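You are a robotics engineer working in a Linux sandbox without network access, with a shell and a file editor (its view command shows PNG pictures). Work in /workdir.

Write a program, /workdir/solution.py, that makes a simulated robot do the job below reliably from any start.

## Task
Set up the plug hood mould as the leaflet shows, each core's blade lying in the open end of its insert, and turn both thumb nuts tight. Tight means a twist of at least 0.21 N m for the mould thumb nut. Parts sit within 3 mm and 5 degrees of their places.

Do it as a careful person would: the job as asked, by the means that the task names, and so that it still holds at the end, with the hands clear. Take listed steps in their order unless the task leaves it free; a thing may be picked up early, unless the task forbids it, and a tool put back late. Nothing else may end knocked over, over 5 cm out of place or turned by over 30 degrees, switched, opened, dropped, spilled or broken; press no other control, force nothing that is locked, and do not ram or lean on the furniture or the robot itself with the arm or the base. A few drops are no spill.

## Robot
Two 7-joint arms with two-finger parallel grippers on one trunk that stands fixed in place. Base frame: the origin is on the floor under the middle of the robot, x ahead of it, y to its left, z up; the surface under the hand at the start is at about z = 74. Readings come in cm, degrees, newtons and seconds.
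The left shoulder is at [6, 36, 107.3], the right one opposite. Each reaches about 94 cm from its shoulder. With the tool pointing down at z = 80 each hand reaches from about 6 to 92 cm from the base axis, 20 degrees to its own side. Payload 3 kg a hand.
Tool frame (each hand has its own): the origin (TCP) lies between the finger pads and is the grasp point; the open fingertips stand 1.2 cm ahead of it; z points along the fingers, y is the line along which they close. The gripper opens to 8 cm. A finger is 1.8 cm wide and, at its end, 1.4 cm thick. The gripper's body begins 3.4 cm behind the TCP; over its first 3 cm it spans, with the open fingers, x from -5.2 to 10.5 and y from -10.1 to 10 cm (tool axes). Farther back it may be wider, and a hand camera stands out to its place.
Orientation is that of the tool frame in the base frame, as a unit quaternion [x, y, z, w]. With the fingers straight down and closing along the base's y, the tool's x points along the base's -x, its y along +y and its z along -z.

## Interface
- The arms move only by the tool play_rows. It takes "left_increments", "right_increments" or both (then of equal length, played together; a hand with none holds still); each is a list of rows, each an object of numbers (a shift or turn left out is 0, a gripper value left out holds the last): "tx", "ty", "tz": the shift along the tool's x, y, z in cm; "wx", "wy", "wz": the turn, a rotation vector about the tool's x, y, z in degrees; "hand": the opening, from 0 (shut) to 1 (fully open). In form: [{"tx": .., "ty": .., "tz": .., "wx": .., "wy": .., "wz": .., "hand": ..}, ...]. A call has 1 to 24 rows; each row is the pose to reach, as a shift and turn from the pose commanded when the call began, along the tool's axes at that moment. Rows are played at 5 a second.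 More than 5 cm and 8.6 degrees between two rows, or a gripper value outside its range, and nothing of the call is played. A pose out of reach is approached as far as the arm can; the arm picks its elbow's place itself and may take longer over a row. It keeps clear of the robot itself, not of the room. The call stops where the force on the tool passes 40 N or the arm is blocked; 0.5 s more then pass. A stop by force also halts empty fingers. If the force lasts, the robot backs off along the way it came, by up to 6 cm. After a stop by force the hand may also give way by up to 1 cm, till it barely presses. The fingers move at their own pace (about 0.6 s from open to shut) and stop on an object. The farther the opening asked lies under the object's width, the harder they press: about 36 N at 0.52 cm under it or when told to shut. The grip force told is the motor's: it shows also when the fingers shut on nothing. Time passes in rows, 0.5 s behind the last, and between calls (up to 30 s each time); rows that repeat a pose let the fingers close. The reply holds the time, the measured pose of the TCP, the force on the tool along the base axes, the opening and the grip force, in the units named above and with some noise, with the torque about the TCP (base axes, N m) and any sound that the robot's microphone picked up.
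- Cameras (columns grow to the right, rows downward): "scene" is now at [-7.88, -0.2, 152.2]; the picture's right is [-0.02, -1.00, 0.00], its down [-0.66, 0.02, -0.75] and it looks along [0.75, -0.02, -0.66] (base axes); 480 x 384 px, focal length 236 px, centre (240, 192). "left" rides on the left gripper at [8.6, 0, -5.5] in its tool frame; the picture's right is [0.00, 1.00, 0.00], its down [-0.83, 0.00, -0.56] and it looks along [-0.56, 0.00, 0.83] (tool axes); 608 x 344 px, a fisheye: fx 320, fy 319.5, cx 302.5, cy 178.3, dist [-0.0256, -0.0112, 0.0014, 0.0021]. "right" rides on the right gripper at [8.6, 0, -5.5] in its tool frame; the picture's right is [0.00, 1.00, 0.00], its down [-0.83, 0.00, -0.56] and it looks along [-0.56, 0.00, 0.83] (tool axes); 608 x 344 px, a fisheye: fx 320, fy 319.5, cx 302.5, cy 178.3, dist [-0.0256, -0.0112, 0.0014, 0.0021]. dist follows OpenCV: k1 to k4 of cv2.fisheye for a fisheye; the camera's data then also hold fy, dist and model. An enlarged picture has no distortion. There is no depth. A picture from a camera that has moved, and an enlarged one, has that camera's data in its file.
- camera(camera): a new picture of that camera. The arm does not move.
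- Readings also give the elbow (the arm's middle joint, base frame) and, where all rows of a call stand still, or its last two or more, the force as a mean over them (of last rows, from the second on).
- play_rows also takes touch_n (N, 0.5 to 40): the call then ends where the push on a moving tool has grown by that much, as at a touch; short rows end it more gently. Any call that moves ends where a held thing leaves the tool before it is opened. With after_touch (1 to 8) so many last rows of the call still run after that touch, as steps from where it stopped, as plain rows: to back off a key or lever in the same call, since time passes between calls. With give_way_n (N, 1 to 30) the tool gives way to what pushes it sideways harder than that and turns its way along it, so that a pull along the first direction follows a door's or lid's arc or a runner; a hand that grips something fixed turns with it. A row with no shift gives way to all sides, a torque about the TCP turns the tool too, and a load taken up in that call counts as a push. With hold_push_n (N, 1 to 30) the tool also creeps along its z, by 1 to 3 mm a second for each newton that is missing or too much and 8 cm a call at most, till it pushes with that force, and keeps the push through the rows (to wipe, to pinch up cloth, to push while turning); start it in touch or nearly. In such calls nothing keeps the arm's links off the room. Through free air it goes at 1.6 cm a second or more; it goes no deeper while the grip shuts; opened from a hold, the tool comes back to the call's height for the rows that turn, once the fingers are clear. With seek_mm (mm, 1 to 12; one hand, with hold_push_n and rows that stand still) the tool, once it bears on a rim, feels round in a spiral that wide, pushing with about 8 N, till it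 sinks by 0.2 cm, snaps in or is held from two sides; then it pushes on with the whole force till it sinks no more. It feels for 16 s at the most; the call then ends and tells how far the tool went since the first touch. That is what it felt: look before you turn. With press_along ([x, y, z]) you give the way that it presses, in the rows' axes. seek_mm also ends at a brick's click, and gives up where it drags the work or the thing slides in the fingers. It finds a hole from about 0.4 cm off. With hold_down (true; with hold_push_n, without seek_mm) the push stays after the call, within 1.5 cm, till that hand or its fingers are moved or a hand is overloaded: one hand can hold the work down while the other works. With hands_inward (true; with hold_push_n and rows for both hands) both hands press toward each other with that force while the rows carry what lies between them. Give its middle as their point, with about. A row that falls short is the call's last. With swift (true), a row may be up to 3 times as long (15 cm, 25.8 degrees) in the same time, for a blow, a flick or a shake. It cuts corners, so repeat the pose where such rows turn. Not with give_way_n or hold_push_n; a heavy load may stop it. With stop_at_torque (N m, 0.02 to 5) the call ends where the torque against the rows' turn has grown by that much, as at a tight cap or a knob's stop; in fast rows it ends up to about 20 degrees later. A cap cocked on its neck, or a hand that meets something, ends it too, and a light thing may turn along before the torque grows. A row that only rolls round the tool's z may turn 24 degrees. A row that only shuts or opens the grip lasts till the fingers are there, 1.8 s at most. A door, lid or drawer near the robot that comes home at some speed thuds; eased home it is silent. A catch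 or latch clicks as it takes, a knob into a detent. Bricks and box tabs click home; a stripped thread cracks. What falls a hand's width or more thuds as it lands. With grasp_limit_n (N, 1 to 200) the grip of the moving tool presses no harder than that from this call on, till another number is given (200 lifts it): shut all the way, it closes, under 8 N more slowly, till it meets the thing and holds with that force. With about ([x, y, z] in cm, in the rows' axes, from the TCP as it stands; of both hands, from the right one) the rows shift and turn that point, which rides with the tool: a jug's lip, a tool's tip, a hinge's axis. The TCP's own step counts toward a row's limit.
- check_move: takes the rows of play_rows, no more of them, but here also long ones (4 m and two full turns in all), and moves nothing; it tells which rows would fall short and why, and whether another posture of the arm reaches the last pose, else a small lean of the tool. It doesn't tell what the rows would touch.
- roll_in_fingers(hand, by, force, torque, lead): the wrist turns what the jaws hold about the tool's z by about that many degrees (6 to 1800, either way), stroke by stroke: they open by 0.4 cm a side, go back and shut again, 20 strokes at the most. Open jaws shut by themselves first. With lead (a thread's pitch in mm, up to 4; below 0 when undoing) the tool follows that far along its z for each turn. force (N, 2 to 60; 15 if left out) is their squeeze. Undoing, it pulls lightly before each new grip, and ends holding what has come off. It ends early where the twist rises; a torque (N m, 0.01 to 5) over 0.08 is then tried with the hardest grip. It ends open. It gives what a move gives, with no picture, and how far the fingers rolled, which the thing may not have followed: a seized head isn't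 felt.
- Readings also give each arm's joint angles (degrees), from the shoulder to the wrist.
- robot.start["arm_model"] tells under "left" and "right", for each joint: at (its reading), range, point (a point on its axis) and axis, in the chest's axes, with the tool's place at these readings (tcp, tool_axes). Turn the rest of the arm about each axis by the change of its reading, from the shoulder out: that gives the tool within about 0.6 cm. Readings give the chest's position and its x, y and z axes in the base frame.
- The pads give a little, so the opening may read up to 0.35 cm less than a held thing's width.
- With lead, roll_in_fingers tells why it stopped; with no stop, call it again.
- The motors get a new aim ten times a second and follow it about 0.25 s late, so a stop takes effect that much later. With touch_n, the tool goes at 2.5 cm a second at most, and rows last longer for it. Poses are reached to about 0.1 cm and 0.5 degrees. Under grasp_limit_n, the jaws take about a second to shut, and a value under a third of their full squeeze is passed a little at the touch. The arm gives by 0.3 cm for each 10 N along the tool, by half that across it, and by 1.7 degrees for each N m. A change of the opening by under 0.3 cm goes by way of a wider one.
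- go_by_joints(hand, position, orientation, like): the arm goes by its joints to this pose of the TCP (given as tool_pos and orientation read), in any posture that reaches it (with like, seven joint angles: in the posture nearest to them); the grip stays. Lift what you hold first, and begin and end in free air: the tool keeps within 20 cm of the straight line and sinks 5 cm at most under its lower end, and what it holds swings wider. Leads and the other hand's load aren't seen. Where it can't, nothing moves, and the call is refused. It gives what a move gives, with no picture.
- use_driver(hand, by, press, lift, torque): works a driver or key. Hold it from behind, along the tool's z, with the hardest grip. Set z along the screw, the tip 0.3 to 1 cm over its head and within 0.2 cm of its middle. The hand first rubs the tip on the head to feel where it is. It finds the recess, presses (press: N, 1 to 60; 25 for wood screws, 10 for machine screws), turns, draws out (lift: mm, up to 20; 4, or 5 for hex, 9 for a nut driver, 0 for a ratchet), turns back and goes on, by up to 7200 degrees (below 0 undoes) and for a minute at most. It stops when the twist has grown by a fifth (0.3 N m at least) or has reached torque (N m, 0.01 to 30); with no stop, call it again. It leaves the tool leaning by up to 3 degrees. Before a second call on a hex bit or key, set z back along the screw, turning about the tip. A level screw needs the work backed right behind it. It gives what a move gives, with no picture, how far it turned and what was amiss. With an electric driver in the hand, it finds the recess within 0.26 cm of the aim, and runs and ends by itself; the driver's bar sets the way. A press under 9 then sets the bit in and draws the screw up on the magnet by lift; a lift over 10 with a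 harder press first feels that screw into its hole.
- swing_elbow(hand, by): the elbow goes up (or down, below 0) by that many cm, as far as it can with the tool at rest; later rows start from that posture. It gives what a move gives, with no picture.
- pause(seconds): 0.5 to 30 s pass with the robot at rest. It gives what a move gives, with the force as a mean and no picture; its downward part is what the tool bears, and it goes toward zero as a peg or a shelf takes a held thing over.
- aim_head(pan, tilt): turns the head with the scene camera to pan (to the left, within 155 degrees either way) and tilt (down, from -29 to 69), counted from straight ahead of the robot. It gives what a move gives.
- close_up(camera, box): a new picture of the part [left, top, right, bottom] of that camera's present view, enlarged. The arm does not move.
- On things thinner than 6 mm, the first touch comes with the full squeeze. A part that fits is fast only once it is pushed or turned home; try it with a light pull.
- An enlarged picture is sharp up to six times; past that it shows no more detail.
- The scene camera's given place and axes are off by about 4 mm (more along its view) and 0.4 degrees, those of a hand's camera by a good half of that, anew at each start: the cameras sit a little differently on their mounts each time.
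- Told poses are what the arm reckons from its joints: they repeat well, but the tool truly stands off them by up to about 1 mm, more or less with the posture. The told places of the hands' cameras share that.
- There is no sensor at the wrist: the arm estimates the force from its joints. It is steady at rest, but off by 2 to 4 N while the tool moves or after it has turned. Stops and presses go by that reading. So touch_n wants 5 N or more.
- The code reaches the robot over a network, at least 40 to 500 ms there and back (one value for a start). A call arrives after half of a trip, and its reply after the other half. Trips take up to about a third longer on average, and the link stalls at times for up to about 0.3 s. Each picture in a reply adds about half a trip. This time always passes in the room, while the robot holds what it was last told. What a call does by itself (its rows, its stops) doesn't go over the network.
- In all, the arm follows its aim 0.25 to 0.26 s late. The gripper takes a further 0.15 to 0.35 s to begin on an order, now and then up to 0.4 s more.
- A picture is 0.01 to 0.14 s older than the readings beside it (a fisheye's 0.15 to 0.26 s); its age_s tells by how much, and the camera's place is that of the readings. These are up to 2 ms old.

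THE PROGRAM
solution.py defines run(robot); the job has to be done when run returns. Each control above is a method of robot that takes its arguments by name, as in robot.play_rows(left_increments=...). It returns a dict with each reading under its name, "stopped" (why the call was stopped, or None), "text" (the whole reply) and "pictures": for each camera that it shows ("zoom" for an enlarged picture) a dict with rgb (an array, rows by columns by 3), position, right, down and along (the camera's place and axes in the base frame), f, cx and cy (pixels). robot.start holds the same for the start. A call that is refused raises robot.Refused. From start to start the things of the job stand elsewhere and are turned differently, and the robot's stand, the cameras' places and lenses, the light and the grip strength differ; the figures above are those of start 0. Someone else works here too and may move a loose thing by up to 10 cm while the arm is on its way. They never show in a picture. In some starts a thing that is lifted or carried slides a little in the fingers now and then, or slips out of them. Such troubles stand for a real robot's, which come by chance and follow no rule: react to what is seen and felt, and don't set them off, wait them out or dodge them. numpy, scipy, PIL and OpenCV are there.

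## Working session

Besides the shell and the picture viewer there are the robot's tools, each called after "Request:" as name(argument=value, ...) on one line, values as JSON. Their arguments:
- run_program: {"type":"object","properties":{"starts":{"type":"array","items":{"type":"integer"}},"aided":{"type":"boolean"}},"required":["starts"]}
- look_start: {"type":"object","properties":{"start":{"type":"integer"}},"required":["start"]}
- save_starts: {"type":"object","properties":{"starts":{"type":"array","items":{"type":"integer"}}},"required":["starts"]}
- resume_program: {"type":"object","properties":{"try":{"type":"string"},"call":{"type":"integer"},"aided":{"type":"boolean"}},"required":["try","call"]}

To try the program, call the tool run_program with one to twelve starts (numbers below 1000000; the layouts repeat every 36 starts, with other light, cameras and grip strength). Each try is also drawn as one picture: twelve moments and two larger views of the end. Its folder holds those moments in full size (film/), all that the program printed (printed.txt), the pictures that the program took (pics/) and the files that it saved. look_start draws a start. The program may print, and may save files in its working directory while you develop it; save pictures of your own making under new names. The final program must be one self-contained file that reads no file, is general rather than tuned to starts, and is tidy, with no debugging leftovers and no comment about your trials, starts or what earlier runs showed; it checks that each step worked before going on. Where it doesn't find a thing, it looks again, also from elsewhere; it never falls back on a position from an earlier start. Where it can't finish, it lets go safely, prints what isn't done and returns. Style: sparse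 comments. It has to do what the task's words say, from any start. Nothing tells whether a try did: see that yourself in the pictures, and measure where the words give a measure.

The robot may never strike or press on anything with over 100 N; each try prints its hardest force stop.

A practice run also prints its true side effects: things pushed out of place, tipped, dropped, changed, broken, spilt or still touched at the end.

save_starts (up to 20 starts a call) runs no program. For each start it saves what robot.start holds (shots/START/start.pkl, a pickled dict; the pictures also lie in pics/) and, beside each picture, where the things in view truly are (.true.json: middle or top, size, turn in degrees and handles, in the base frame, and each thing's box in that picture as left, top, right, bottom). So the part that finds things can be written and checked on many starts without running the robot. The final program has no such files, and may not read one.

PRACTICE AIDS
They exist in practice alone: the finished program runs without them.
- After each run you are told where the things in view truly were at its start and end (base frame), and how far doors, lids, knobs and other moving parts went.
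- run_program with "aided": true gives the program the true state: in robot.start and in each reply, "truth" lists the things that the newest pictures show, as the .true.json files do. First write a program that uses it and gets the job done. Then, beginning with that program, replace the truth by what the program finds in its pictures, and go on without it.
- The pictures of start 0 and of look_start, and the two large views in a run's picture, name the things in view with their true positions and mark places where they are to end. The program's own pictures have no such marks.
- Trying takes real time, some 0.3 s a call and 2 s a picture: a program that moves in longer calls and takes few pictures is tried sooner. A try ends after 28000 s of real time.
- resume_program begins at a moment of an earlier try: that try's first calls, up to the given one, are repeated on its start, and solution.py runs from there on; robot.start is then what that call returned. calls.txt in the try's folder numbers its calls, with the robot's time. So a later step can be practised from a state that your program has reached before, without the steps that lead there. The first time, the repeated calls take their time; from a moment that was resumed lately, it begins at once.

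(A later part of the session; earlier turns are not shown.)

```bash
cd /workdir; cat src/a_head.py src/e_arm.py
```

```text
"""Sets up the plug hood mould. Lengths are in cm, poses are 4x4 matrices in the base frame."""
import itertools
from collections import Counter, namedtuple

import cv2
import numpy as np
from scipy.optimize import least_squares
from scipy.spatial import ConvexHull, KDTree
from scipy.spatial.transform import Rotation

UP = np.array([0.0, 0.0, 1.0])
BENCH_HEIGHT = 74.0


class Setback(Exception):
    """A step did not work out."""


# ---------------------------------------------------------------- poses

def shift(x=0.0, y=0.0, z=0.0):
    pose = np.eye(4)
    pose[:3, 3] = x, y, z
    return pose


def turn(axis, degrees):
    c, s = np.cos(np.radians(degrees)), np.sin(np.radians(degrees))
    i, j = {"x": (1, 2), "y": (2, 0), "z": (0, 1)}[axis]
    pose = np.eye(4)
    pose[i, i], pose[i, j], pose[j, i], pose[j, j] = c, -s, s, c
    return pose


def twist(step):
    pose = shift(*step[:3])
    pose[:3, :3] = cv2.Rodrigues(np.array(step[3:], float))[0]
    return pose


def untwist(pose):
    return np.r_[pose[:3, 3], Rotation.from_matrix(pose[:3, :3]).as_rotvec()]


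def inverse(pose):
    out = np.eye(4)
    out[:3, :3] = pose[:3, :3].T
    out[:3, 3] = -pose[:3, 3] @ pose[:3, :3]
    return out


def carry(pose, points):
    return np.asarray(points, float) @ pose[:3, :3].T + pose[:3, 3]


def heading(pose):
    return np.degrees(np.arctan2(pose[1, 0], pose[0, 0]))


def wrap(degrees):
    return (degrees + 180) % 360 - 180


def unit(vectors):
    return vectors / (np.linalg.norm(vectors, axis=-1, keepdims=True) + 1e-12)


def angle_between(a, b):
    return np.degrees(np.arccos(np.clip(unit(a) @ unit(b), -1, 1)))


def separation(a, b):
    """The distance and the angle between two poses."""
    step = untwist(inverse(a) @ b)
    return np.linalg.norm(step[:3]), np.degrees(np.linalg.norm(step[3:]))


def swing(a, b):
    """The least rotation vector that turns direction a into b."""
    return unit(np.cross(a, b)) * np.radians(angle_between(a, b))


def about(point, motion):
    return shift(*point) @ motion @ shift(*-np.asarray(point))


def grid(*axes):
    return np.stack(np.meshgrid(*axes, indexing="ij"), -1).reshape(-1, len(axes)).astype(float)


# ---------------------------------------------------------------- arms

def hull_points(boxes, spacing):
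    clouds = []
    for box in np.reshape(boxes, (-1, 3, 2)):
        points = grid(*[np.linspace(a, b, int(np.ceil((b - a) / spacing)) + 1) for a, b in box])
        clouds.append(points[(np.isclose(points, box[:, 0]) | np.isclose(points, box[:, 1])).any(1)])
    return np.vstack(clouds)


DOWN = turn("y", 180)
FINGER = hull_points([-0.9, 0.9, 0, 1, -3.4, 1.2], 0.35)
FINGER[:, 1] *= np.interp(FINGER[:, 2], [-2.3, -0.55, 1.2], [2.6, 1.5, 1.42])
HAND = np.vstack([hull_points([[-2, 2, -10.1, 10.1, -10.7, -3.4], [-5.2, -2, -1.6, 1.6, -8, -4.2], [2, 8, -1.2, 1.2, -10, -7.2],
                               [-3.3, 3.3, 4, 9.3, -14, -10.5], [0, 0, -10.3, -4.5, -12.3, -11.4]], 0.9),
                  carry(shift(9.2, 0, -6.6) @ turn("y", -34), hull_points([-1.42, 1.42] * 3, 0.75)),
                  *[carry(turn("z", angle), grid([4.6], [0], range(-27, -10))) for angle in range(0, 360, 12)]])
LINK_RADIUS = 5.9
ROW_KEYS = ("tx", "ty", "tz", "wx", "wy", "wz")
SHAPES["palm"] = Shape().box(-2.1, 2.1, -10.1, 10.1, -10, -3.3, edges=False)
SHAPES["finger"] = Shape().solid(FINGER[FINGER[:, 2] > -0.6]).solid(FINGER[FINGER[:, 2] < -0.4])


def fingers(opening):
    one = FINGER + (0, opening / 2, 0)
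    return np.vstack([one, one * (1, -1, 1)])


def between(start, end, stride, degrees=8.0, roll=None):
    """Evenly spaced poses up to end. roll says roughly how far the tool turns about its z on the way."""
    step = inverse(start) @ end
    lean = swing(UP, step[:3, 2])
    spin = heading(twist(np.r_[0, 0, 0, -lean]) @ step)
    if roll is not None:
        spin = roll + wrap(spin - roll)
    angle = abs(spin) + np.degrees(np.linalg.norm(lean))
    count = int(np.ceil(max(np.linalg.norm(step[:3, 3]) / stride, angle / degrees, 1e-6)))
    return [start @ twist(np.r_[step[:3, 3], lean] * t) @ turn("z", spin * t) for t in np.arange(1, count + 1) / count]


class Arm:
    def __init__(self, robot, side):
        self.robot, self.side, self.sign = robot, side, 1 if side == "left" else -1
        self.reading, self.mend, self.offset = robot.start, np.eye(4), np.zeros(3)
        self.lag = np.eye(4)  # from the measured pose to the commanded one, from which rows count
        self.mount = inverse(self.pose) @ told_pose(robot.start["pictures"][side])
        self.lens = robot.start["pictures"][side]
        model, chest = robot.start["arm_model"][side], shift(*robot.start["chest position"])
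        chest[:3, :3] = np.transpose(robot.start["chest axes"])
        self.pivots, self.axes = carry(chest, model["point"]), unit(np.array(model["axis"]) @ chest[:3, :3].T)
        self.zero, self.tool = np.radians(model["at"]), self.pose
        self.low, self.high = np.radians(np.transpose(model["range"]) + [[5], [-5]])
        self.low[3] = np.radians(41)  # the arm is straight before the elbow reaches its stop
        self.home = shift(36, 48 * self.sign, 106) @ DOWN

    @property
    def pose(self):
        pose = shift(*self.reading[self.side + "_tool_pos"] + self.offset)
        pose[:3, :3] = Rotation.from_quat(self.reading[self.side + "_orientation"]).as_matrix()
        return pose

    @property
    def opening(self):
        return self.reading[self.side + "_gripper_width"]

    @property
    def squeeze(self):
        return self.reading[self.side + "_gripper_force"]

    @property
    def jaws(self):
        sides = [self.pose @ turn("z", angle) @ shift(y=self.opening / 2) for angle in (0, 180)]
        return [Thing("palm", self.pose)] + [Thing("finger", pose) for pose in sides]

    @property
    def joints(self):
        return np.radians(self.reading[self.side + "_joint angles"])

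    def chain(self, joints):
        frames = [np.eye(4)]
        for pivot, axis, angle in zip(self.pivots, self.axes, joints - self.zero):
            motion = twist([0, 0, 0, *axis * angle])
            motion[:3, 3] = pivot - motion[:3, :3] @ pivot
            frames.append(frames[-1] @ motion)
        turns, places = np.array(frames[:7])[:, :3, :3], np.array(frames[:7])[:, :3, 3]
        return frames[7] @ self.tool, (turns @ self.pivots[..., None])[..., 0] + places, (turns @ self.axes[..., None])[..., 0]

    def reaches(self, poses):
        """A quick test: whether the wrist can be near enough to the shoulder."""
        way = poses[..., :3, 3] - 20.7 * poses[..., :3, 2] - self.pivots[0]
        along = (way * poses[..., :3, 2]).sum(-1)
        return np.hypot(along, np.sqrt((way ** 2).sum(-1) - along ** 2) - 8.8) < 71.5

    def posture(self, pose, joints=None):
        """Joint angles that reach the pose, or None: those that follow from the given ones, else with the elbow up."""
        way = pose[:3, 3] - 20.7 * pose[:3, 2] - self.pivots[0]
        if not self.reaches(pose):
            return None
        following = joints is not None
        if not following:
            bearing = np.degrees(np.arctan2(way[1], way[0]))
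            yaw = heading(twist(np.r_[0, 0, 0, swing(pose[:3, 2], -UP)]) @ pose @ DOWN)
            out = np.hypot(*way[:2]) - 55
            joints = np.radians([-self.sign * bearing, 20 + 1.4 * out, 0, 125 - 2 * out, 0, 35,
                                 wrap(self.sign * (yaw - bearing) + 45) - 45])
        ease = np.ones(7) if following else np.array([1, 1, 0.25, 1, 0.6, 1, 1])
        for _ in range(16):
            tool, pivots, axes = self.chain(joints)
            error = np.r_[(pose[:3, 3] - tool[:3, 3]) / 30, cv2.Rodrigues(pose[:3, :3] @ tool[:3, :3].T)[0].ravel()]
            if np.linalg.norm(error) < 0.004:
                return joints if following or abs(joints[2]) < 1.3 else None
            rates = np.c_[np.cross(axes, tool[:3, 3] - pivots) / 30, axes].T * ease
            step = ease * (rates.T @ np.linalg.solve(rates @ rates.T + 2e-4 * np.eye(6), error))
            joints = np.clip(joints + step / max(1, 2.5 * np.abs(step).max()), self.low, self.high)
            if following:
                ease[(joints == self.low) | (joints == self.high)] = 0.03
        return None

    def strain(self, joints):
        margin = np.degrees(np.minimum(joints - self.low, self.high - joints))
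        return np.maximum(1 - margin / 25, 0).sum() * 0.5 + 0.3 * (joints[2] ** 2 + 0.3 * joints[4] ** 2)

    def links(self, joints):
        """Centres of balls that cover the wrist and the forearm."""
        tool, pivots, axes = self.chain(joints)
        wrist, elbow, bulge = pivots[4], pivots[3], -7.5 * self.sign * axes[5]
        return np.vstack([0.6 * wrist + 0.4 * carry(tool, (0, 0, -20.7)), np.linspace(wrist, elbow, 10),
                          np.linspace(wrist + bulge, (wrist + elbow + bulge) / 2, 5)])

    def read(self, reading):
        self.reading, self.lag = reading, np.eye(4)
        return reading["stopped"]

    def send(self, steps, opening=None, **options):
        grip = {} if opening is None else {"hand": float(min(opening / 8, 1))}
        rows = [dict(zip(ROW_KEYS, np.r_[step[:3], np.degrees(step[3:])].tolist()), **grip) for step in steps]
        aim = self.pose @ self.lag @ twist(steps[-1])
        stopped = self.read(self.robot.play_rows(**{self.side + "_increments": rows}, **options))
        lag, way = untwist(inverse(self.pose) @ aim), unit(steps[-1][:3] - steps[0][:3])
        if stopped:
            lag[:3] -= way * (lag[:3] @ way)
        if np.linalg.norm(lag[:3]) < 0.3 and np.linalg.norm(lag[3:]) < 0.02:
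            self.lag = twist(0.85 * lag)
        return stopped

    def play(self, poses, opening=None, **options):
        """Follows the poses. Returns why it stopped short, or None."""
        for first in range(0, len(poses), 20):
            origin = inverse(self.pose @ self.lag)
            if self.send([untwist(origin @ pose) for pose in poses[first:first + 20]], opening, **options):
                return self.reading["stopped"]
        return None

    def rest(self):
        self.send(np.zeros((3, 6)))

    def raise_elbow(self):
        if abs(np.sin(self.joints[1]) * np.sin(self.joints[2])) > 0.36:
            self.read(self.robot.swing_elbow(hand=self.side, by=20))

    def unwind(self):
        self.read(self.robot.go_by_joints(hand=self.side, position=self.home[:3, 3].tolist(), orientation=[0, 1, 0, 0],
                                          like=np.degrees(self.posture(self.home)).tolist()))

    def glide(self, goal, stride=1.5):
        stopped = self.play(between(self.pose, goal, stride) + [goal])
        if stopped:
            raise Setback(stopped)

    def feel(self, goal, stride, force=7):
        """Moves toward the goal until it meets something."""
        return self.play(between(self.pose, goal, stride), touch_n=force)

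    def lower(self, goal, within):
        """Feels its way straight down onto the goal. Gives how far short it stops."""
        for _ in range(2):
            short = self.pose[2, 3] - goal[2, 3]
            if short > within:
                self.play([shift(z=z) @ goal for z in np.arange(short - 0.04, -0.26, -0.12)], touch_n=7)
        return self.pose[2, 3] - goal[2, 3]

    def set_opening(self, opening):
        for _ in range(3):
            if not self.send(np.zeros((1, 6)), opening):
                return

    def roll(self, degrees, opening, stride=23.9):
        angles = np.linspace(0, degrees, int(abs(degrees) / stride) + 2)
        if self.send([untwist(turn("z", angle)) for angle in angles], opening):
            raise Setback(self.reading["stopped"])

    def roll_to_middle(self):
        """The roll about the tool's z that brings the last joint to the middle of its range."""
        return self.sign * np.degrees(self.joints[6] - (self.low[6] + self.high[6]) / 2)

    def turn_until(self, torque):
        """Screws on for a turn at the most. Tells whether the twist rose to the torque."""
        stopped = self.read(self.robot.roll_in_fingers(hand=self.side, by=360, force=60, torque=torque, lead=10 * THREAD_PITCH))
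        return "twist" in (stopped or "")

    def facing(self, point, distance, yaw, pitch):
        """The pose of the tool in which its camera looks at the point."""
        attitude = turn("z", yaw) @ DOWN @ turn("y", pitch)
        return shift(*point - carry(attitude @ self.mount, UP * distance)) @ attitude

    def look(self, point, span):
        """An enlarged view of what lies within span of the point."""
        local = carry(inverse(self.pose @ self.mount), point)
        size = np.array(self.lens["rgb"].shape[1::-1])
        centre = unit(local[:2]) * self.lens["f"] * np.radians(angle_between(local, UP)) + (self.lens["cx"], self.lens["cy"])
        wide = np.clip(self.lens["f"] * span / max(local[2], 1), 60, 280)
        centre = np.clip(centre, (wide, 30), size - (wide, 30))
        half = np.minimum(wide, np.minimum(centre, size - centre))
        picture = self.robot.close_up(camera=self.side, box=np.r_[centre - half, centre + half].tolist())["pictures"]["zoom"]
        return View(dict(picture, position=picture["position"] + self.offset), self.mend)
```

```bash
cd /workdir; rm -rf tmp/src_v8; cp -r src tmp/src_v8; tools/build.sh dev
```

```text
2027 lines
```

Request:
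run_program(starts=[223,216,224,225,226,227,228,229,230,231,232,233], aided=true)

```text
start 223: the program ran to its end; ended at 908 s after 356 calls; force stops 0; side effects: none; picture: runs/027_start223/film.png
truly, at the start (base frame, cm): brass cavity insert middle [56.9, 19.6, 75.0], turned -114.0 degrees; wide core pin middle [54.7, -29.8, 75.6], turned -115.0 degrees; copper cavity insert middle [64.6, 15.3, 75.0], turned -109.0 degrees; slim core pin middle [86.6, -31.2, 75.6], turned 65.0 degrees; copper cavity insert middle [50.4, 6.6, 75.0], turned -86.0 degrees; slim core pin middle [67.9, -32.0, 75.6], turned 40.0 degrees; brass cavity insert middle [53.9, 11.5, 75.0], turned -86.0 degrees; wide core pin middle [48.7, -14.0, 75.6], turned -43.0 degrees; guide pin middle [79.8, -18.9, 76.1], turned -39.0 degrees; guide pin middle [80.6, -12.2, 76.1], turned -20.0 degrees; mould top plate middle [72.7, -7.7, 74.8], turned -93.0 degrees; sprue bush middle [83.3, -25.5, 75.2], turned -122.0 degrees; mould thumb nut middle [80.8, -3.5, 74.8], turned 176.0 degrees; mould thumb nut middle [63.8, -24.1, 74.8], turned -175.0 degrees; guide rod middle [72.5, -38.9, 84.2], turned -90.0 degrees; nylon spacer middle [60.0, -38.9, 78.3], turned -90.0 degrees
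truly, at the end (base frame, cm): brass cavity insert middle [64.3, -11.4, 76.4], turned -90.0 degrees; wide core pin middle [62.2, -0.6, 77.0], turned -90.0 degrees; copper cavity insert middle [64.3, -4.2, 76.4], turned -90.0 degrees; slim core pin middle [62.2, -4.2, 77.0], turned -90.0 degrees; copper cavity insert middle [64.3, -7.8, 76.4], turned -90.0 degrees; slim core pin middle [62.2, -7.8, 77.0], turned -90.0 degrees; brass cavity insert middle [64.3, -0.6, 76.4], turned -90.0 degrees; wide core pin middle [62.2, -11.4, 77.0], turned -90.0 degrees; guide pin middle [64.3, -14.2, 77.5], turned -114.0 degrees; guide pin middle [64.3, 2.2, 77.5], turned 70.0 degrees; mould top plate middle [64.2, -6.0, 78.2], turned -90.0 degrees; sprue bush middle [64.2, -6.0, 79.2], turned -122.0 degrees; mould thumb nut middle [64.3, 4.8, 79.8], turned 166.0 degrees; mould thumb nut middle [64.3, -16.8, 79.8], turned 158.0 degrees; nylon spacer middle [60.0, -44.5, 78.3], turned -90.0 degrees; nylon spacer middle [60.0, -38.9, 78.3], turned -90.0 degrees
#356 The mould is set up and both thumb nuts are tight.
#356 END calls 356 cpu 61 real 1364

start 216: the program ran to its end; ended at 838 s after 359 calls; force stops 0; side effects: none; picture: runs/027_start216/film.png
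truly, at the start (base frame, cm): brass cavity insert middle [52.1, 13.1, 75.0], turned 157.0 degrees; wide core pin middle [58.8, -2.1, 75.6], turned 3.0 degrees; copper cavity insert middle [57.6, 7.9, 75.0], turned -95.0 degrees; slim core pin middle [54.9, -3.2, 75.6], turned 177.0 degrees; copper cavity insert middle [50.4, 5.0, 75.0], turned -80.0 degrees; slim core pin middle [55.3, -19.5, 75.6], turned -109.0 degrees; brass cavity insert middle [68.3, 19.3, 75.0], turned -88.0 degrees; wide core pin middle [86.9, -12.5, 75.6], turned -19.0 degrees; guide pin middle [87.6, 8.6, 76.1], turned -31.0 degrees; guide pin middle [93.6, 23.4, 76.1], turned -84.0 degrees; mould top plate middle [77.5, -3.6, 74.8], turned -88.0 degrees; sprue bush middle [54.7, -9.5, 75.2], turned -174.0 degrees; mould thumb nut middle [85.0, 31.2, 74.8], turned -171.0 degrees; mould thumb nut middle [62.3, -20.6, 74.8], turned -65.0 degrees; nylon spacer middle [65.0, -33.9, 78.3], turned -90.0 degrees; return spring middle [71.0, -33.9, 79.0], turned -90.0 degrees
truly, at the end (base frame, cm): brass cavity insert middle [69.3, -6.4, 76.4], turned -89.0 degrees; wide core pin middle [67.1, -6.4, 77.0], turned -90.0 degrees; copper cavity insert middle [69.3, 0.9, 76.4], turned -89.0 degrees; slim core pin middle [67.2, 0.9, 77.0], turned -90.0 degrees; copper cavity insert middle [69.3, -2.7, 76.4], turned -90.0 degrees; slim core pin middle [67.1, -2.8, 77.0], turned -90.0 degrees; brass cavity insert middle [69.2, 4.5, 76.4], turned -90.0 degrees; wide core pin middle [67.1, 4.5, 77.0], turned -90.0 degrees; guide pin middle [69.3, -9.2, 77.5], turned -106.0 degrees; guide pin middle [69.2, 7.2, 77.5], turned 10.0 degrees; mould top plate middle [69.3, -1.1, 78.2], turned -90.0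 degrees; sprue bush middle [69.3, -1.1, 79.2], turned -174.0 degrees; mould thumb nut middle [69.2, 9.8, 79.8], turned 114.0 degrees; mould thumb nut middle [69.3, -11.8, 79.8], turned -92.0 degrees; nylon spacer middle [65.0, -39.5, 78.3], turned -90.0 degrees; nylon spacer middle [65.0, -33.9, 78.3], turned -90.0 degrees
#295 thumb nut: stopped in row 9 (left hand): the held thing left the tool; the commanded pose 
#359 The mould is set up and both thumb nuts are tight.
#359 END calls 359 cpu 51 real 1308

start 224: the program ran to its end; ended at 932 s after 436 calls; force stops 0; side effects: none; picture: runs/027_start224/film.png
truly, at the start (base frame, cm): brass cavity insert middle [52.3, 14.3, 75.0], turned -90.0 degrees; wide core pin middle [51.5, -9.8, 75.6], turned -37.0 degrees; copper cavity insert middle [74.1, 19.0, 75.0], turned -83.0 degrees; slim core pin middle [50.7, -0.4, 75.6], turned 70.0 degrees; copper cavity insert middle [61.1, 11.9, 75.0], turned 70.0 degrees; slim core pin middle [53.1, -20.6, 75.6], turned -65.0 degrees; brass cavity insert middle [70.6, 11.4, 75.0], turned 42.0 degrees; wide core pin middle [59.1, -12.6, 75.6], turned -3.0 degrees; guide pin middle [64.2, -22.8, 76.1], turned -115.0 degrees; mould top plate middle [80.0, -6.0, 74.8], turned -90.0 degrees; sprue bush middle [76.2, -28.8, 75.2], turned -23.0 degrees; mould thumb nut middle [85.4, 22.1, 74.8], turned 91.0 degrees; mould thumb nut middle [87.8, -8.4, 74.8], turned -161.0 degrees; mould bolster middle [68.0, -6.0, 77.6], turned -90.0 degrees; nylon spacer middle [65.0, -38.9, 78.3], turned -90.0 degrees; return spring middle [71.0, -38.9, 79.0], turned -90.0 degrees
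truly, at the end (base frame, cm): brass cavity insert middle [69.3, -11.4, 76.4], turned -90.0 degrees; wide core pin middle [67.2, -11.4, 77.0], turned -90.0 degrees; copper cavity insert middle [69.3, -7.8, 76.4], turned -89.0 degrees; slim core pin middle [67.1, -4.2, 77.0], turned -89.0 degrees; copper cavity insert middle [69.2, -4.2, 76.4], turned -89.0 degrees; slim core pin middle [67.2, -7.8, 77.0], turned -90.0 degrees; brass cavity insert middle [69.3, -0.6, 76.4], turned -90.0 degrees; wide core pin middle [67.2, -0.6, 77.0], turned -90.0 degrees; guide pin middle [69.3, -14.2, 77.5], turned 169.0 degrees; guide pin middle [69.2, 2.2, 77.5], turned 121.0 degrees; mould top plate middle [69.2, -6.0, 78.2], turned -90.0 degrees; sprue bush middle [69.2, -6.0, 79.2], turned -24.0 degrees; mould thumb nut middle [69.3, -16.8, 79.8], turned 16.0 degrees; mould thumb nut middle [69.3, 4.8, 79.8], turned 93.0 degrees; nylon spacer middle [65.0, -44.5, 78.3], turned -90.0 degrees; nylon spacer middle [65.0, -38.9, 78.3], turned -90.0 degrees
#436 The mould is set up and both thumb nuts are tight.
#436 END calls 436 cpu 46 real 1391

start 225: the program ran to its end; ended at 903 s after 411 calls; force stops 0; side effects: none; picture: runs/027_start225/film.png
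truly, at the start (base frame, cm): brass cavity insert middle [50.4, 18.1, 75.0], turned -84.0 degrees; wide core pin middle [59.0, -26.1, 75.6], turned -31.0 degrees; copper cavity insert middle [61.7, 21.4, 75.0], turned -97.0 degrees; slim core pin middle [67.1, -26.2, 75.6], turned -122.0 degrees; copper cavity insert middle [52.4, 9.8, 75.0], turned 93.0 degrees; slim core pin middle [82.3, 5.2, 75.6], turned -117.0 degrees; brass cavity insert middle [65.0, 9.8, 75.0], turned -89.0 degrees; wide core pin middle [74.1, -9.0, 75.6], turned 13.0 degrees; guide pin middle [72.1, -2.7, 76.1], turned 34.0 degrees; guide pin middle [75.7, 21.0, 76.1], turned 176.0 degrees; mould top plate middle [46.2, -5.3, 74.8], turned 59.0 degrees; sprue bush middle [82.9, -4.7, 75.2], turned 172.0 degrees; mould thumb nut middle [72.1, 6.1, 74.8], turned 147.0 degrees; mould thumb nut middle [77.3, -18.2, 74.8], turned -106.0 degrees; guide rod middle [72.5, -38.9, 84.2], turned -90.0 degrees; press iron middle [80.0, -41.7, 87.8], turned -90.0 degrees
truly, at the end (base frame, cm): brass cavity insert middle [64.3, -0.6, 76.4], turned -90.0 degrees; wide core pin middle [62.2, -11.4, 77.0], turned -90.0 degrees; copper cavity insert middle [64.3, -7.8, 76.4], turned -90.0 degrees; slim core pin middle [62.2, -7.8, 77.0], turned -90.0 degrees; copper cavity insert middle [64.3, -4.2, 76.4], turned -90.0 degrees; slim core pin middle [62.2, -4.2, 77.0], turned -90.0 degrees; brass cavity insert middle [64.3, -11.4, 76.4], turned -90.0 degrees; wide core pin middle [62.2, -0.6, 77.0], turned -90.0 degrees; guide pin middle [64.3, 2.2, 77.5], turned 124.0 degrees; guide pin middle [64.3, -14.2, 77.5], turned 83.0 degrees; mould top plate middle [64.2, -6.0, 78.2], turned 90.0 degrees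; sprue bush middle [64.2, -6.0, 79.2], turned 172.0 degrees; mould thumb nut middle [64.3, 4.8, 79.8], turned 118.0 degrees; mould thumb nut middle [64.3, -16.8, 79.8], turned -106.0 degrees; nylon spacer middle [60.0, -44.5, 78.3], turned -90.0 degrees; nylon spacer middle [60.0, -38.9, 78.3], turned -90.0 degrees
#136 wide core: stopped in row 9 (right hand): the held thing left the tool; the commanded pose
#237 top plate: stopped in row 7 (right hand): the held thing left the tool; the commanded pose
#258 top plate: the top plate has slid in the fingers
#411 The mould is set up and both thumb nuts are tight.
#411 END calls 411 cpu 94 real 1419

start 226: the program ran to its end; ended at 1083 s after 536 calls; force stops 0; side effects: none; picture: runs/027_start226/film.png
truly, at the start (base frame, cm): brass cavity insert middle [53.1, 7.1, 75.0], turned -59.0 degrees; wide core pin middle [55.1, -31.1, 75.6], turned 133.0 degrees; copper cavity insert middle [64.3, 18.9, 75.0], turned -103.0 degrees; slim core pin middle [62.5, -30.0, 75.6], turned 79.0 degrees; copper cavity insert middle [59.1, 10.5, 75.0], turned -103.0 degrees; slim core pin middle [48.8, -13.6, 75.6], turned -168.0 degrees; brass cavity insert middle [66.4, 12.2, 75.0], turned -105.0 degrees; wide core pin middle [71.3, -27.9, 75.6], turned 165.0 degrees; guide pin middle [53.5, -7.1, 76.1], turned 120.0 degrees; guide pin middle [52.9, 2.4, 76.1], turned 59.0 degrees; mould top plate middle [72.7, -6.9, 74.8], turned -89.0 degrees; sprue bush middle [79.7, -31.6, 75.2], turned 32.0 degrees; mould thumb nut middle [72.2, 25.1, 74.8], turned 42.0 degrees; mould thumb nut middle [80.0, -19.0, 74.8], turned -163.0 degrees; nylon spacer middle [60.0, -38.9, 78.3], turned -90.0 degrees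; return spring middle [66.0, -38.9, 79.0], turned -90.0 degrees
truly, at the end (base frame, cm): brass cavity insert middle [64.3, -0.6, 76.4], turned -90.0 degrees; wide core pin middle [62.2, -0.6, 77.0], turned -90.0 degrees; copper cavity insert middle [64.3, -4.2, 76.4], turned -90.0 degrees; slim core pin middle [62.2, -4.2, 77.0], turned -90.0 degrees; copper cavity insert middle [64.3, -7.8, 76.4], turned -90.0 degrees; slim core pin middle [62.2, -7.8, 77.0], turned -90.0 degrees; brass cavity insert middle [64.3, -11.4, 76.4], turned -90.0 degrees; wide core pin middle [62.2, -11.4, 77.0], turned -90.0 degrees; guide pin middle [64.3, -14.2, 77.5], turned 30.0 degrees; guide pin middle [64.3, 2.2, 77.5], turned 119.0 degrees; mould top plate middle [64.4, -6.0, 78.2], turned -90.0 degrees; sprue bush middle [64.3, -5.9, 79.2], turned 61.0 degrees; mould thumb nut middle [64.3, 4.8, 79.8], turned 60.0 degrees; mould thumb nut middle [64.3, -16.8, 79.8], turned 168.0 degrees; nylon spacer middle [60.0, -44.5, 78.3], turned -90.0 degrees; nylon spacer middle [60.0, -38.9, 78.3], turned -90.0 degrees
#84 copper insert: stopped in row 7 (left hand): the held thing left the tool; the commanded p
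#139 wide core: stopped in row 9 (right hand): the held thing left the tool; the commanded pose
#173 slim core: stopped in row 11 (right hand): the held thing left the tool; the commanded pos
#329 slim core: the slim core does not go in
#536 The mould is set up and both thumb nuts are tight.
#536 END calls 536 cpu 112 real 1552

start 227: the program ran to its end; ended at 1305 s after 497 calls; force stops 0; side effects: none; picture: runs/027_start227/film.png
truly, at the start (base frame, cm): brass cavity insert middle [65.9, 29.1, 75.0], turned -163.0 degrees; wide core pin middle [41.1, -1.3, 75.6], turned 89.0 degrees; copper cavity insert middle [63.4, 22.2, 75.0], turned -96.0 degrees; slim core pin middle [54.1, -7.5, 75.6], turned 17.0 degrees; copper cavity insert middle [49.6, 19.2, 75.0], turned -133.0 degrees; slim core pin middle [64.2, -24.1, 75.6], turned -179.0 degrees; brass cavity insert middle [66.8, 16.0, 75.0], turned -120.0 degrees; wide core pin middle [50.9, 0.5, 75.6], turned 45.0 degrees; guide pin middle [82.5, 28.5, 76.1], turned 100.0 degrees; guide pin middle [70.3, 2.5, 76.1], turned 49.0 degrees; mould top plate middle [75.0, -1.0, 74.8], turned -90.0 degrees; sprue bush middle [84.3, -14.6, 75.2], turned 7.0 degrees; mould thumb nut middle [83.4, -9.0, 74.8], turned 57.0 degrees; mould thumb nut middle [83.2, 5.3, 74.8], turned 46.0 degrees; guide rod middle [72.5, -33.9, 84.2], turned -90.0 degrees; press iron middle [80.0, -36.7, 87.8], turned -90.0 degrees
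truly, at the end (base frame, cm): brass cavity insert middle [64.2, -6.4, 76.4], turned -90.0 degrees; wide core pin middle [62.2, 4.5, 77.0], turned -90.0 degrees; copper cavity insert middle [64.3, -2.8, 76.4], turned -90.0 degrees; slim core pin middle [62.2, -2.8, 77.0], turned -90.0 degrees; copper cavity insert middle [64.3, 0.9, 76.4], turned -90.0 degrees; slim core pin middle [62.2, 0.9, 77.0], turned -90.0 degrees; brass cavity insert middle [64.3, 4.4, 76.4], turned -90.0 degrees; wide core pin middle [62.2, -6.4, 77.0], turned -90.0 degrees; guide pin middle [64.3, 7.2, 77.5], turned 70.0 degrees; guide pin middle [64.2, -9.2, 77.5], turned -41.0 degrees; mould top plate middle [64.2, -1.0, 78.2], turned -90.0 degrees; sprue bush middle [64.2, -1.0, 79.2], turned 7.0 degrees; mould thumb nut middle [64.3, -11.8, 79.8], turned 12.0 degrees; mould thumb nut middle [64.3, 9.8, 79.8], turned 47.0 degrees; nylon spacer middle [60.0, -39.5, 78.3], turned -90.0 degrees; nylon spacer middle [60.0, -33.9, 78.3], turned -90.0 degrees
#38 brass insert: the brass insert is not in the fingers
#56 brass insert: the brass insert is not in the fingers
#76 brass insert: stopped in row 19 (left hand): the held thing left the tool; the commanded p
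#226 wide core: stopped in row 14 (left hand): the held thing left the tool; the commanded pose
#497 The mould is set up and both thumb nuts are tight.
#497 END calls 497 cpu 133 real 1708

start 228: the program ran to its end; ended at 857 s after 395 calls; force stops 0; side effects: none; picture: runs/027_start228/film.png
truly, at the start (base frame, cm): brass cavity insert middle [55.3, 6.5, 75.0], turned -86.0 degrees; wide core pin middle [52.9, 1.4, 75.6], turned 113.0 degrees; copper cavity insert middle [67.2, 12.7, 75.0], turned -89.0 degrees; slim core pin middle [42.5, -1.5, 75.6], turned -24.0 degrees; copper cavity insert middle [50.0, -7.4, 75.0], turned -62.0 degrees; slim core pin middle [38.5, -32.5, 75.6], turned 122.0 degrees; brass cavity insert middle [63.7, 7.3, 75.0], turned -97.0 degrees; wide core pin middle [69.9, -31.0, 75.6], turned 77.0 degrees; guide pin middle [48.5, -3.2, 76.1], turned -166.0 degrees; guide pin middle [85.6, -13.1, 76.1], turned -162.0 degrees; mould top plate middle [72.2, -12.6, 74.8], turned -93.0 degrees; sprue bush middle [47.0, -25.0, 75.2], turned 102.0 degrees; mould thumb nut middle [80.9, -5.2, 74.8], turned 180.0 degrees; mould thumb nut middle [78.5, -21.6, 74.8], turned -85.0 degrees; nylon spacer middle [60.0, -43.9, 78.3], turned -90.0 degrees; mould bolster middle [63.0, -11.0, 77.6], turned -90.0 degrees
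truly, at the end (base frame, cm): brass cavity insert middle [64.3, -16.4, 76.4], turned -90.0 degrees; wide core pin middle [62.2, -16.4, 77.0], turned -90.0 degrees; copper cavity insert middle [64.2, -9.2, 76.4], turned -90.0 degrees; slim core pin middle [62.2, -12.8, 77.0], turned -90.0 degrees; copper cavity insert middle [64.3, -12.8, 76.4], turned -90.0 degrees; slim core pin middle [62.2, -9.2, 77.0], turned -90.0 degrees; brass cavity insert middle [64.3, -5.6, 76.4], turned -90.0 degrees; wide core pin middle [62.2, -5.6, 77.0], turned -90.0 degrees; guide pin middle [64.3, -19.2, 77.5], turned -60.0 degrees; guide pin middle [64.3, -2.8, 77.5], turned -79.0 degrees; mould top plate middle [64.3, -11.0, 78.2], turned -90.0 degrees; sprue bush middle [64.3, -11.0, 79.2], turned 103.0 degrees; mould thumb nut middle [64.3, -0.2, 79.8], turned 173.0 degrees; mould thumb nut middle [64.3, -21.8, 79.8], turned -108.0 degrees; nylon spacer middle [60.0, -49.5, 78.3], turned -90.0 degrees; nylon spacer middle [60.0, -43.9, 78.3], turned -90.0 degrees
#75 copper insert: stopped in row 7 (left hand): the held thing left the tool; the commanded p
#395 The mould is set up and both thumb nuts are tight.
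#395 END calls 395 cpu 59 real 1347

start 229: the program ran to its end; ended at 903 s after 403 calls; force stops 0; side effects: none; picture: runs/027_start229/film.png
truly, at the start (base frame, cm): brass cavity insert middle [66.4, 12.0, 75.0], turned -76.0 degrees; wide core pin middle [80.0, -19.3, 75.6], turned -174.0 degrees; copper cavity insert middle [66.4, 16.6, 75.0], turned -94.0 degrees; slim core pin middle [47.4, -7.9, 75.6], turned 88.0 degrees; copper cavity insert middle [50.0, 2.2, 75.0], turned -105.0 degrees; slim core pin middle [63.3, -35.6, 75.6], turned -68.0 degrees; brass cavity insert middle [59.3, 5.5, 75.0], turned -88.0 degrees; wide core pin middle [88.3, -37.0, 75.6], turned 59.0 degrees; guide pin middle [50.0, -11.5, 76.1], turned 115.0 degrees; guide pin middle [81.3, -5.9, 76.1], turned -11.0 degrees; mould top plate middle [74.0, -11.2, 74.8], turned -91.0 degrees; sprue bush middle [51.2, -24.6, 75.2], turned -178.0 degrees; mould thumb nut middle [83.7, 21.4, 74.8], turned 51.0 degrees; mould thumb nut middle [80.9, 0.4, 74.8], turned -148.0 degrees; mould bolster middle [63.0, -11.0, 77.6], turned -90.0 degrees; nylon spacer middle [60.0, -43.9, 78.3], turned -90.0 degrees
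truly, at the end (base frame, cm): brass cavity insert middle [64.3, -5.6, 76.4], turned -90.0 degrees; wide core pin middle [62.2, -16.4, 77.0], turned -90.0 degrees; copper cavity insert middle [64.3, -12.8, 76.4], turned -89.0 degrees; slim core pin middle [62.2, -9.2, 77.0], turned -90.0 degrees; copper cavity insert middle [64.3, -9.2, 76.4], turned -90.0 degrees; slim core pin middle [62.2, -12.8, 77.0], turned -90.0 degrees; brass cavity insert middle [64.3, -16.4, 76.4], turned -90.0 degrees; wide core pin middle [62.2, -5.6, 77.0], turned -90.0 degrees; guide pin middle [64.3, -19.2, 77.5], turned 39.0 degrees; guide pin middle [64.3, -2.8, 77.5], turned 63.0 degrees; mould top plate middle [64.3, -11.1, 78.2], turned -90.0 degrees; sprue bush middle [64.4, -11.1, 79.2], turned -179.0 degrees; mould thumb nut middle [64.3, -21.8, 79.8], turned -24.0 degrees; mould thumb nut middle [64.3, -0.2, 79.8], turned 122.0 degrees; nylon spacer middle [60.0, -49.5, 78.3], turned -90.0 degrees; nylon spacer middle [60.0, -43.9, 78.3], turned -90.0 degrees
#403 The mould is set up and both thumb nuts are tight.
#403 END calls 403 cpu 74 real 1410

start 230: the program ran to its end; ended at 926 s after 404 calls; force stops 0; side effects: none; picture: runs/027_start230/film.png
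truly, at the start (base frame, cm): brass cavity insert middle [58.4, 14.5, 75.0], turned -109.0 degrees; wide core pin middle [55.1, -7.8, 75.6], turned 21.0 degrees; copper cavity insert middle [65.7, 11.9, 75.0], turned -94.0 degrees; slim core pin middle [46.7, -10.5, 75.6], turned 90.0 degrees; copper cavity insert middle [50.1, 2.2, 75.0], turned -54.0 degrees; slim core pin middle [84.6, -12.6, 75.6], turned 4.0 degrees; brass cavity insert middle [57.9, 8.7, 75.0], turned -79.0 degrees; wide core pin middle [70.3, -8.8, 75.6], turned 166.0 degrees; guide pin middle [81.9, -5.4, 76.1], turned 46.0 degrees; guide pin middle [66.0, 5.9, 76.1], turned -166.0 degrees; mould top plate middle [76.4, -11.1, 74.8], turned -87.0 degrees; sprue bush middle [72.1, -27.6, 75.2], turned -46.0 degrees; mould thumb nut middle [83.9, 1.7, 74.8], turned -71.0 degrees; mould thumb nut middle [50.9, -22.1, 74.8], turned -31.0 degrees; guide rod middle [72.5, -43.9, 84.2], turned -90.0 degrees; nylon spacer middle [60.0, -43.9, 78.3], turned -90.0 degrees
truly, at the end (base frame, cm): brass cavity insert middle [64.3, -16.4, 76.4], turned -90.0 degrees; wide core pin middle [62.2, -5.6, 77.0], turned -90.0 degrees; copper cavity insert middle [64.3, -12.8, 76.4], turned -89.0 degrees; slim core pin middle [62.2, -12.8, 77.0], turned -90.0 degrees; copper cavity insert middle [64.3, -9.2, 76.4], turned -90.0 degrees; slim core pin middle [62.1, -9.2, 77.0], turned -90.0 degrees; brass cavity insert middle [64.3, -5.6, 76.4], turned -89.0 degrees; wide core pin middle [62.1, -16.3, 77.0], turned -90.0 degrees; guide pin middle [64.3, -2.8, 77.5], turned 123.0 degrees; guide pin middle [64.3, -19.1, 77.5], turned 30.0 degrees; mould top plate middle [64.3, -10.9, 78.2], turned -90.0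 degrees; sprue bush middle [64.3, -10.9, 79.2], turned -45.0 degrees; mould thumb nut middle [64.2, -0.2, 79.8], turned -54.0 degrees; mould thumb nut middle [64.3, -21.8, 79.8], turned -70.0 degrees; nylon spacer middle [60.0, -49.5, 78.3], turned -90.0 degrees; nylon spacer middle [60.0, -43.9, 78.3], turned -90.0 degrees
#213 top plate: stopped in row 8 (right hand): the held thing left the tool; the commanded pose
#340 thumb nut: stopped in row 7 (left hand): the held thing left the tool; the commanded pose 
#404 The mould is set up and both thumb nuts are tight.
#404 END calls 404 cpu 76 real 1472

start 231: the program ran to its end; ended at 1342 s after 458 calls; force stops 0; side effects: none; picture: runs/027_start231/film.png
truly, at the start (base frame, cm): brass cavity insert middle [48.3, 17.6, 75.0], turned -49.0 degrees; wide core pin middle [41.0, -10.9, 75.6], turned 21.0 degrees; copper cavity insert middle [64.1, 23.0, 75.0], turned -69.0 degrees; slim core pin middle [81.5, -12.8, 75.6], turned -110.0 degrees; copper cavity insert middle [56.4, 17.1, 75.0], turned -95.0 degrees; slim core pin middle [48.3, 5.0, 75.6], turned -163.0 degrees; brass cavity insert middle [69.0, 18.1, 75.0], turned -98.0 degrees; wide core pin middle [54.1, 10.2, 75.6], turned -36.0 degrees; guide pin middle [63.9, 15.2, 76.1], turned -70.0 degrees; guide pin middle [70.2, 7.4, 76.1], turned -4.0 degrees; mould top plate middle [75.0, -1.0, 74.8], turned -90.0 degrees; sprue bush middle [50.6, -17.0, 75.2], turned 148.0 degrees; mould thumb nut middle [81.9, -1.0, 74.8], turned -49.0 degrees; mould thumb nut middle [50.8, -11.1, 74.8], turned -27.0 degrees; guide rod middle [72.5, -33.9, 84.2], turned -90.0 degrees; nylon spacer middle [60.0, -33.9, 78.3], turned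 -90.0 degrees
truly, at the end (base frame, cm): brass cavity insert middle [64.3, -6.4, 76.4], turned -90.0 degrees; wide core pin middle [62.2, 4.4, 77.0], turned -90.0 degrees; copper cavity insert middle [64.3, 0.8, 76.4], turned -90.0 degrees; slim core pin middle [62.2, 0.8, 77.0], turned -90.0 degrees; copper cavity insert middle [64.3, -2.7, 76.4], turned -90.0 degrees; slim core pin middle [62.2, -2.8, 77.0], turned -90.0 degrees; brass cavity insert middle [64.3, 4.5, 76.4], turned -90.0 degrees; wide core pin middle [62.2, -6.4, 77.0], turned -90.0 degrees; guide pin middle [64.3, 7.2, 77.5], turned -38.0 degrees; guide pin middle [64.3, -9.2, 77.5], turned -97.0 degrees; mould top plate middle [71.5, -1.1, 74.8], turned -90.0 degrees; sprue bush middle [50.6, -17.0, 75.2], turned 148.0 degrees; mould thumb nut middle [44.9, -1.0, 74.8], turned -58.0 degrees; mould thumb nut middle [50.8, -11.1, 74.8], turned -27.0 degrees; nylon spacer middle [60.0, -39.5, 78.3], turned -90.0 degrees; nylon spacer middle [60.0, -33.9, 78.3], turned -90.0 degrees
#89 copper insert: stopped in row 5 (left hand): the held thing left the tool; the commanded p
#225 top plate: stopped in row 9 (right hand): the held thing left the tool; the commanded pose
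#249 top plate: no top plate is within reach
#259 top plate: no top plate is within reach
#268 top plate: no top plate is within reach
#277 top plate: no top plate is within reach
#286 top plate: no top plate is within reach
#295 top plate: no top plate is within reach
#304 top plate: no top plate is within reach
#316 top plate: the top plate is not where it was seen
#329 top plate: no top plate is within reach
#338 top plate: no top plate is within reach
#347 top plate: no top plate is within reach
#356 top plate: no top plate is within reach
#365 top plate: no top plate is within reach
#374 top plate: no top plate is within reach
#383 top plate: no top plate is within reach
#392 top plate: no top plate is within reach
#401 top plate: no top plate is within reach
#410 top plate: no top plate is within reach
#419 top plate: no top plate is within reach
#428 top plate: no top plate is within reach
#437 top plate: no top plate is within reach
#446 top plate: no top plate is within reach
#455 top plate: no top plate is within reach
#458 Not done: top plate, sprue bush, thumb nut, thumb nut
#458 END calls 458 cpu 663 real 1949

start 232: the program ran to its end; ended at 1070 s after 430 calls; force stops 1, the hardest at 40 N; side effects: none; picture: runs/027_start232/film.png
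truly, at the start (base frame, cm): brass cavity insert middle [61.4, 19.4, 75.0], turned -57.0 degrees; wide core pin middle [69.4, -29.6, 75.6], turned 172.0 degrees; copper cavity insert middle [70.8, 21.6, 75.0], turned -84.0 degrees; slim core pin middle [52.8, -26.5, 75.6], turned -85.0 degrees; copper cavity insert middle [50.6, 5.4, 75.0], turned -85.0 degrees; slim core pin middle [88.5, -32.2, 75.6], turned -171.0 degrees; brass cavity insert middle [72.9, 11.3, 75.0], turned -69.0 degrees; wide core pin middle [54.1, -2.5, 75.6], turned 164.0 degrees; guide pin middle [58.3, -4.3, 76.1], turned 46.0 degrees; guide pin middle [57.5, 10.9, 76.1], turned 58.0 degrees; mould top plate middle [79.8, -6.2, 74.8], turned -93.0 degrees; sprue bush middle [86.7, 6.4, 75.2], turned -1.0 degrees; mould thumb nut middle [87.1, -1.8, 74.8], turned -112.0 degrees; mould thumb nut middle [74.2, -22.5, 74.8], turned -92.0 degrees; nylon spacer middle [65.0, -38.9, 78.3], turned -90.0 degrees; guide rod middle [77.5, -38.9, 84.2], turned -90.0 degrees
truly, at the end (base frame, cm): brass cavity insert middle [69.3, -11.4, 76.4], turned -90.0 degrees; wide core pin middle [67.2, -0.6, 77.0], turned -90.0 degrees; copper cavity insert middle [69.3, -4.2, 76.4], turned -90.0 degrees; slim core pin middle [67.2, -7.8, 77.0], turned -90.0 degrees; copper cavity insert middle [69.3, -7.8, 76.4], turned -90.0 degrees; slim core pin middle [67.2, -4.2, 77.0], turned -90.0 degrees; brass cavity insert middle [69.3, -0.6, 76.4], turned -90.0 degrees; wide core pin middle [67.2, -11.4, 77.0], turned -90.0 degrees; guide pin middle [69.3, 2.2, 77.5], turned 137.0 degrees; guide pin middle [69.2, -14.2, 77.5], turned 134.0 degrees; mould top plate middle [69.2, -6.0, 78.2], turned -90.0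 degrees; sprue bush middle [69.2, -6.0, 79.2], turned -1.0 degrees; mould thumb nut middle [69.3, 4.8, 79.8], turned 116.0 degrees; mould thumb nut middle [69.3, -16.8, 79.8], turned -151.0 degrees; nylon spacer middle [65.0, -44.5, 78.3], turned -90.0 degrees; nylon spacer middle [65.0, -38.9, 78.3], turned -90.0 degrees
#118 wide core: stopped in row 10 (right hand): the held thing left the tool; the commanded pos
#430 The mould is set up and both thumb nuts are tight.
#430 END calls 430 cpu 152 real 1564

start 233: the program ran to its end; ended at 806 s after 339 calls; force stops 0; side effects: none; picture: runs/027_start233/film.png
truly, at the start (base frame, cm): brass cavity insert middle [58.8, 18.5, 75.0], turned -82.0 degrees; wide core pin middle [65.6, -21.2, 75.6], turned -19.0 degrees; copper cavity insert middle [66.0, 22.4, 75.0], turned -89.0 degrees; slim core pin middle [49.8, -8.1, 75.6], turned -42.0 degrees; copper cavity insert middle [46.6, 13.3, 75.0], turned -75.0 degrees; slim core pin middle [51.3, 0.1, 75.6], turned -56.0 degrees; brass cavity insert middle [65.2, 15.6, 75.0], turned -66.0 degrees; wide core pin middle [81.8, -13.1, 75.6], turned 177.0 degrees; guide pin middle [44.0, 4.6, 76.1], turned 69.0 degrees; guide pin middle [80.4, -0.5, 76.1], turned -136.0 degrees; mould top plate middle [74.9, 1.1, 74.8], turned 94.0 degrees; sprue bush middle [71.0, -25.3, 75.2], turned 12.0 degrees; mould thumb nut middle [82.4, 7.9, 74.8], turned -76.0 degrees; mould thumb nut middle [72.2, -15.0, 74.8], turned -1.0 degrees; mould bolster middle [63.0, -1.0, 77.6], turned -90.0 degrees; nylon spacer middle [60.0, -33.9, 78.3], turned -90.0 degrees
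truly, at the end (base frame, cm): brass cavity insert middle [64.3, -6.3, 76.4], turned -90.0 degrees; wide core pin middle [62.2, -6.4, 77.0], turned -90.0 degrees; copper cavity insert middle [64.3, -2.7, 76.4], turned -90.0 degrees; slim core pin middle [62.1, -2.8, 77.0], turned -90.0 degrees; copper cavity insert middle [64.3, 0.9, 76.4], turned -90.0 degrees; slim core pin middle [62.1, 0.8, 77.0], turned -90.0 degrees; brass cavity insert middle [64.3, 4.5, 76.4], turned -90.0 degrees; wide core pin middle [62.2, 4.5, 77.0], turned -90.0 degrees; guide pin middle [64.3, -9.1, 77.5], turned -7.0 degrees; guide pin middle [64.3, 7.2, 77.5], turned -61.0 degrees; mould top plate middle [64.2, -0.9, 78.2], turned 90.0 degrees; sprue bush middle [64.2, -0.9, 79.2], turned 27.0 degrees; mould thumb nut middle [64.3, 9.8, 79.8], turned -117.0 degrees; mould thumb nut middle [64.3, -11.8, 79.8], turned -29.0 degrees; nylon spacer middle [60.0, -39.5, 78.3], turned -90.0 degrees; nylon spacer middle [60.0, -33.9, 78.3], turned -90.0 degrees
#339 The mould is set up and both thumb nuts are tight.
#339 END calls 339 cpu 44 real 1362
```

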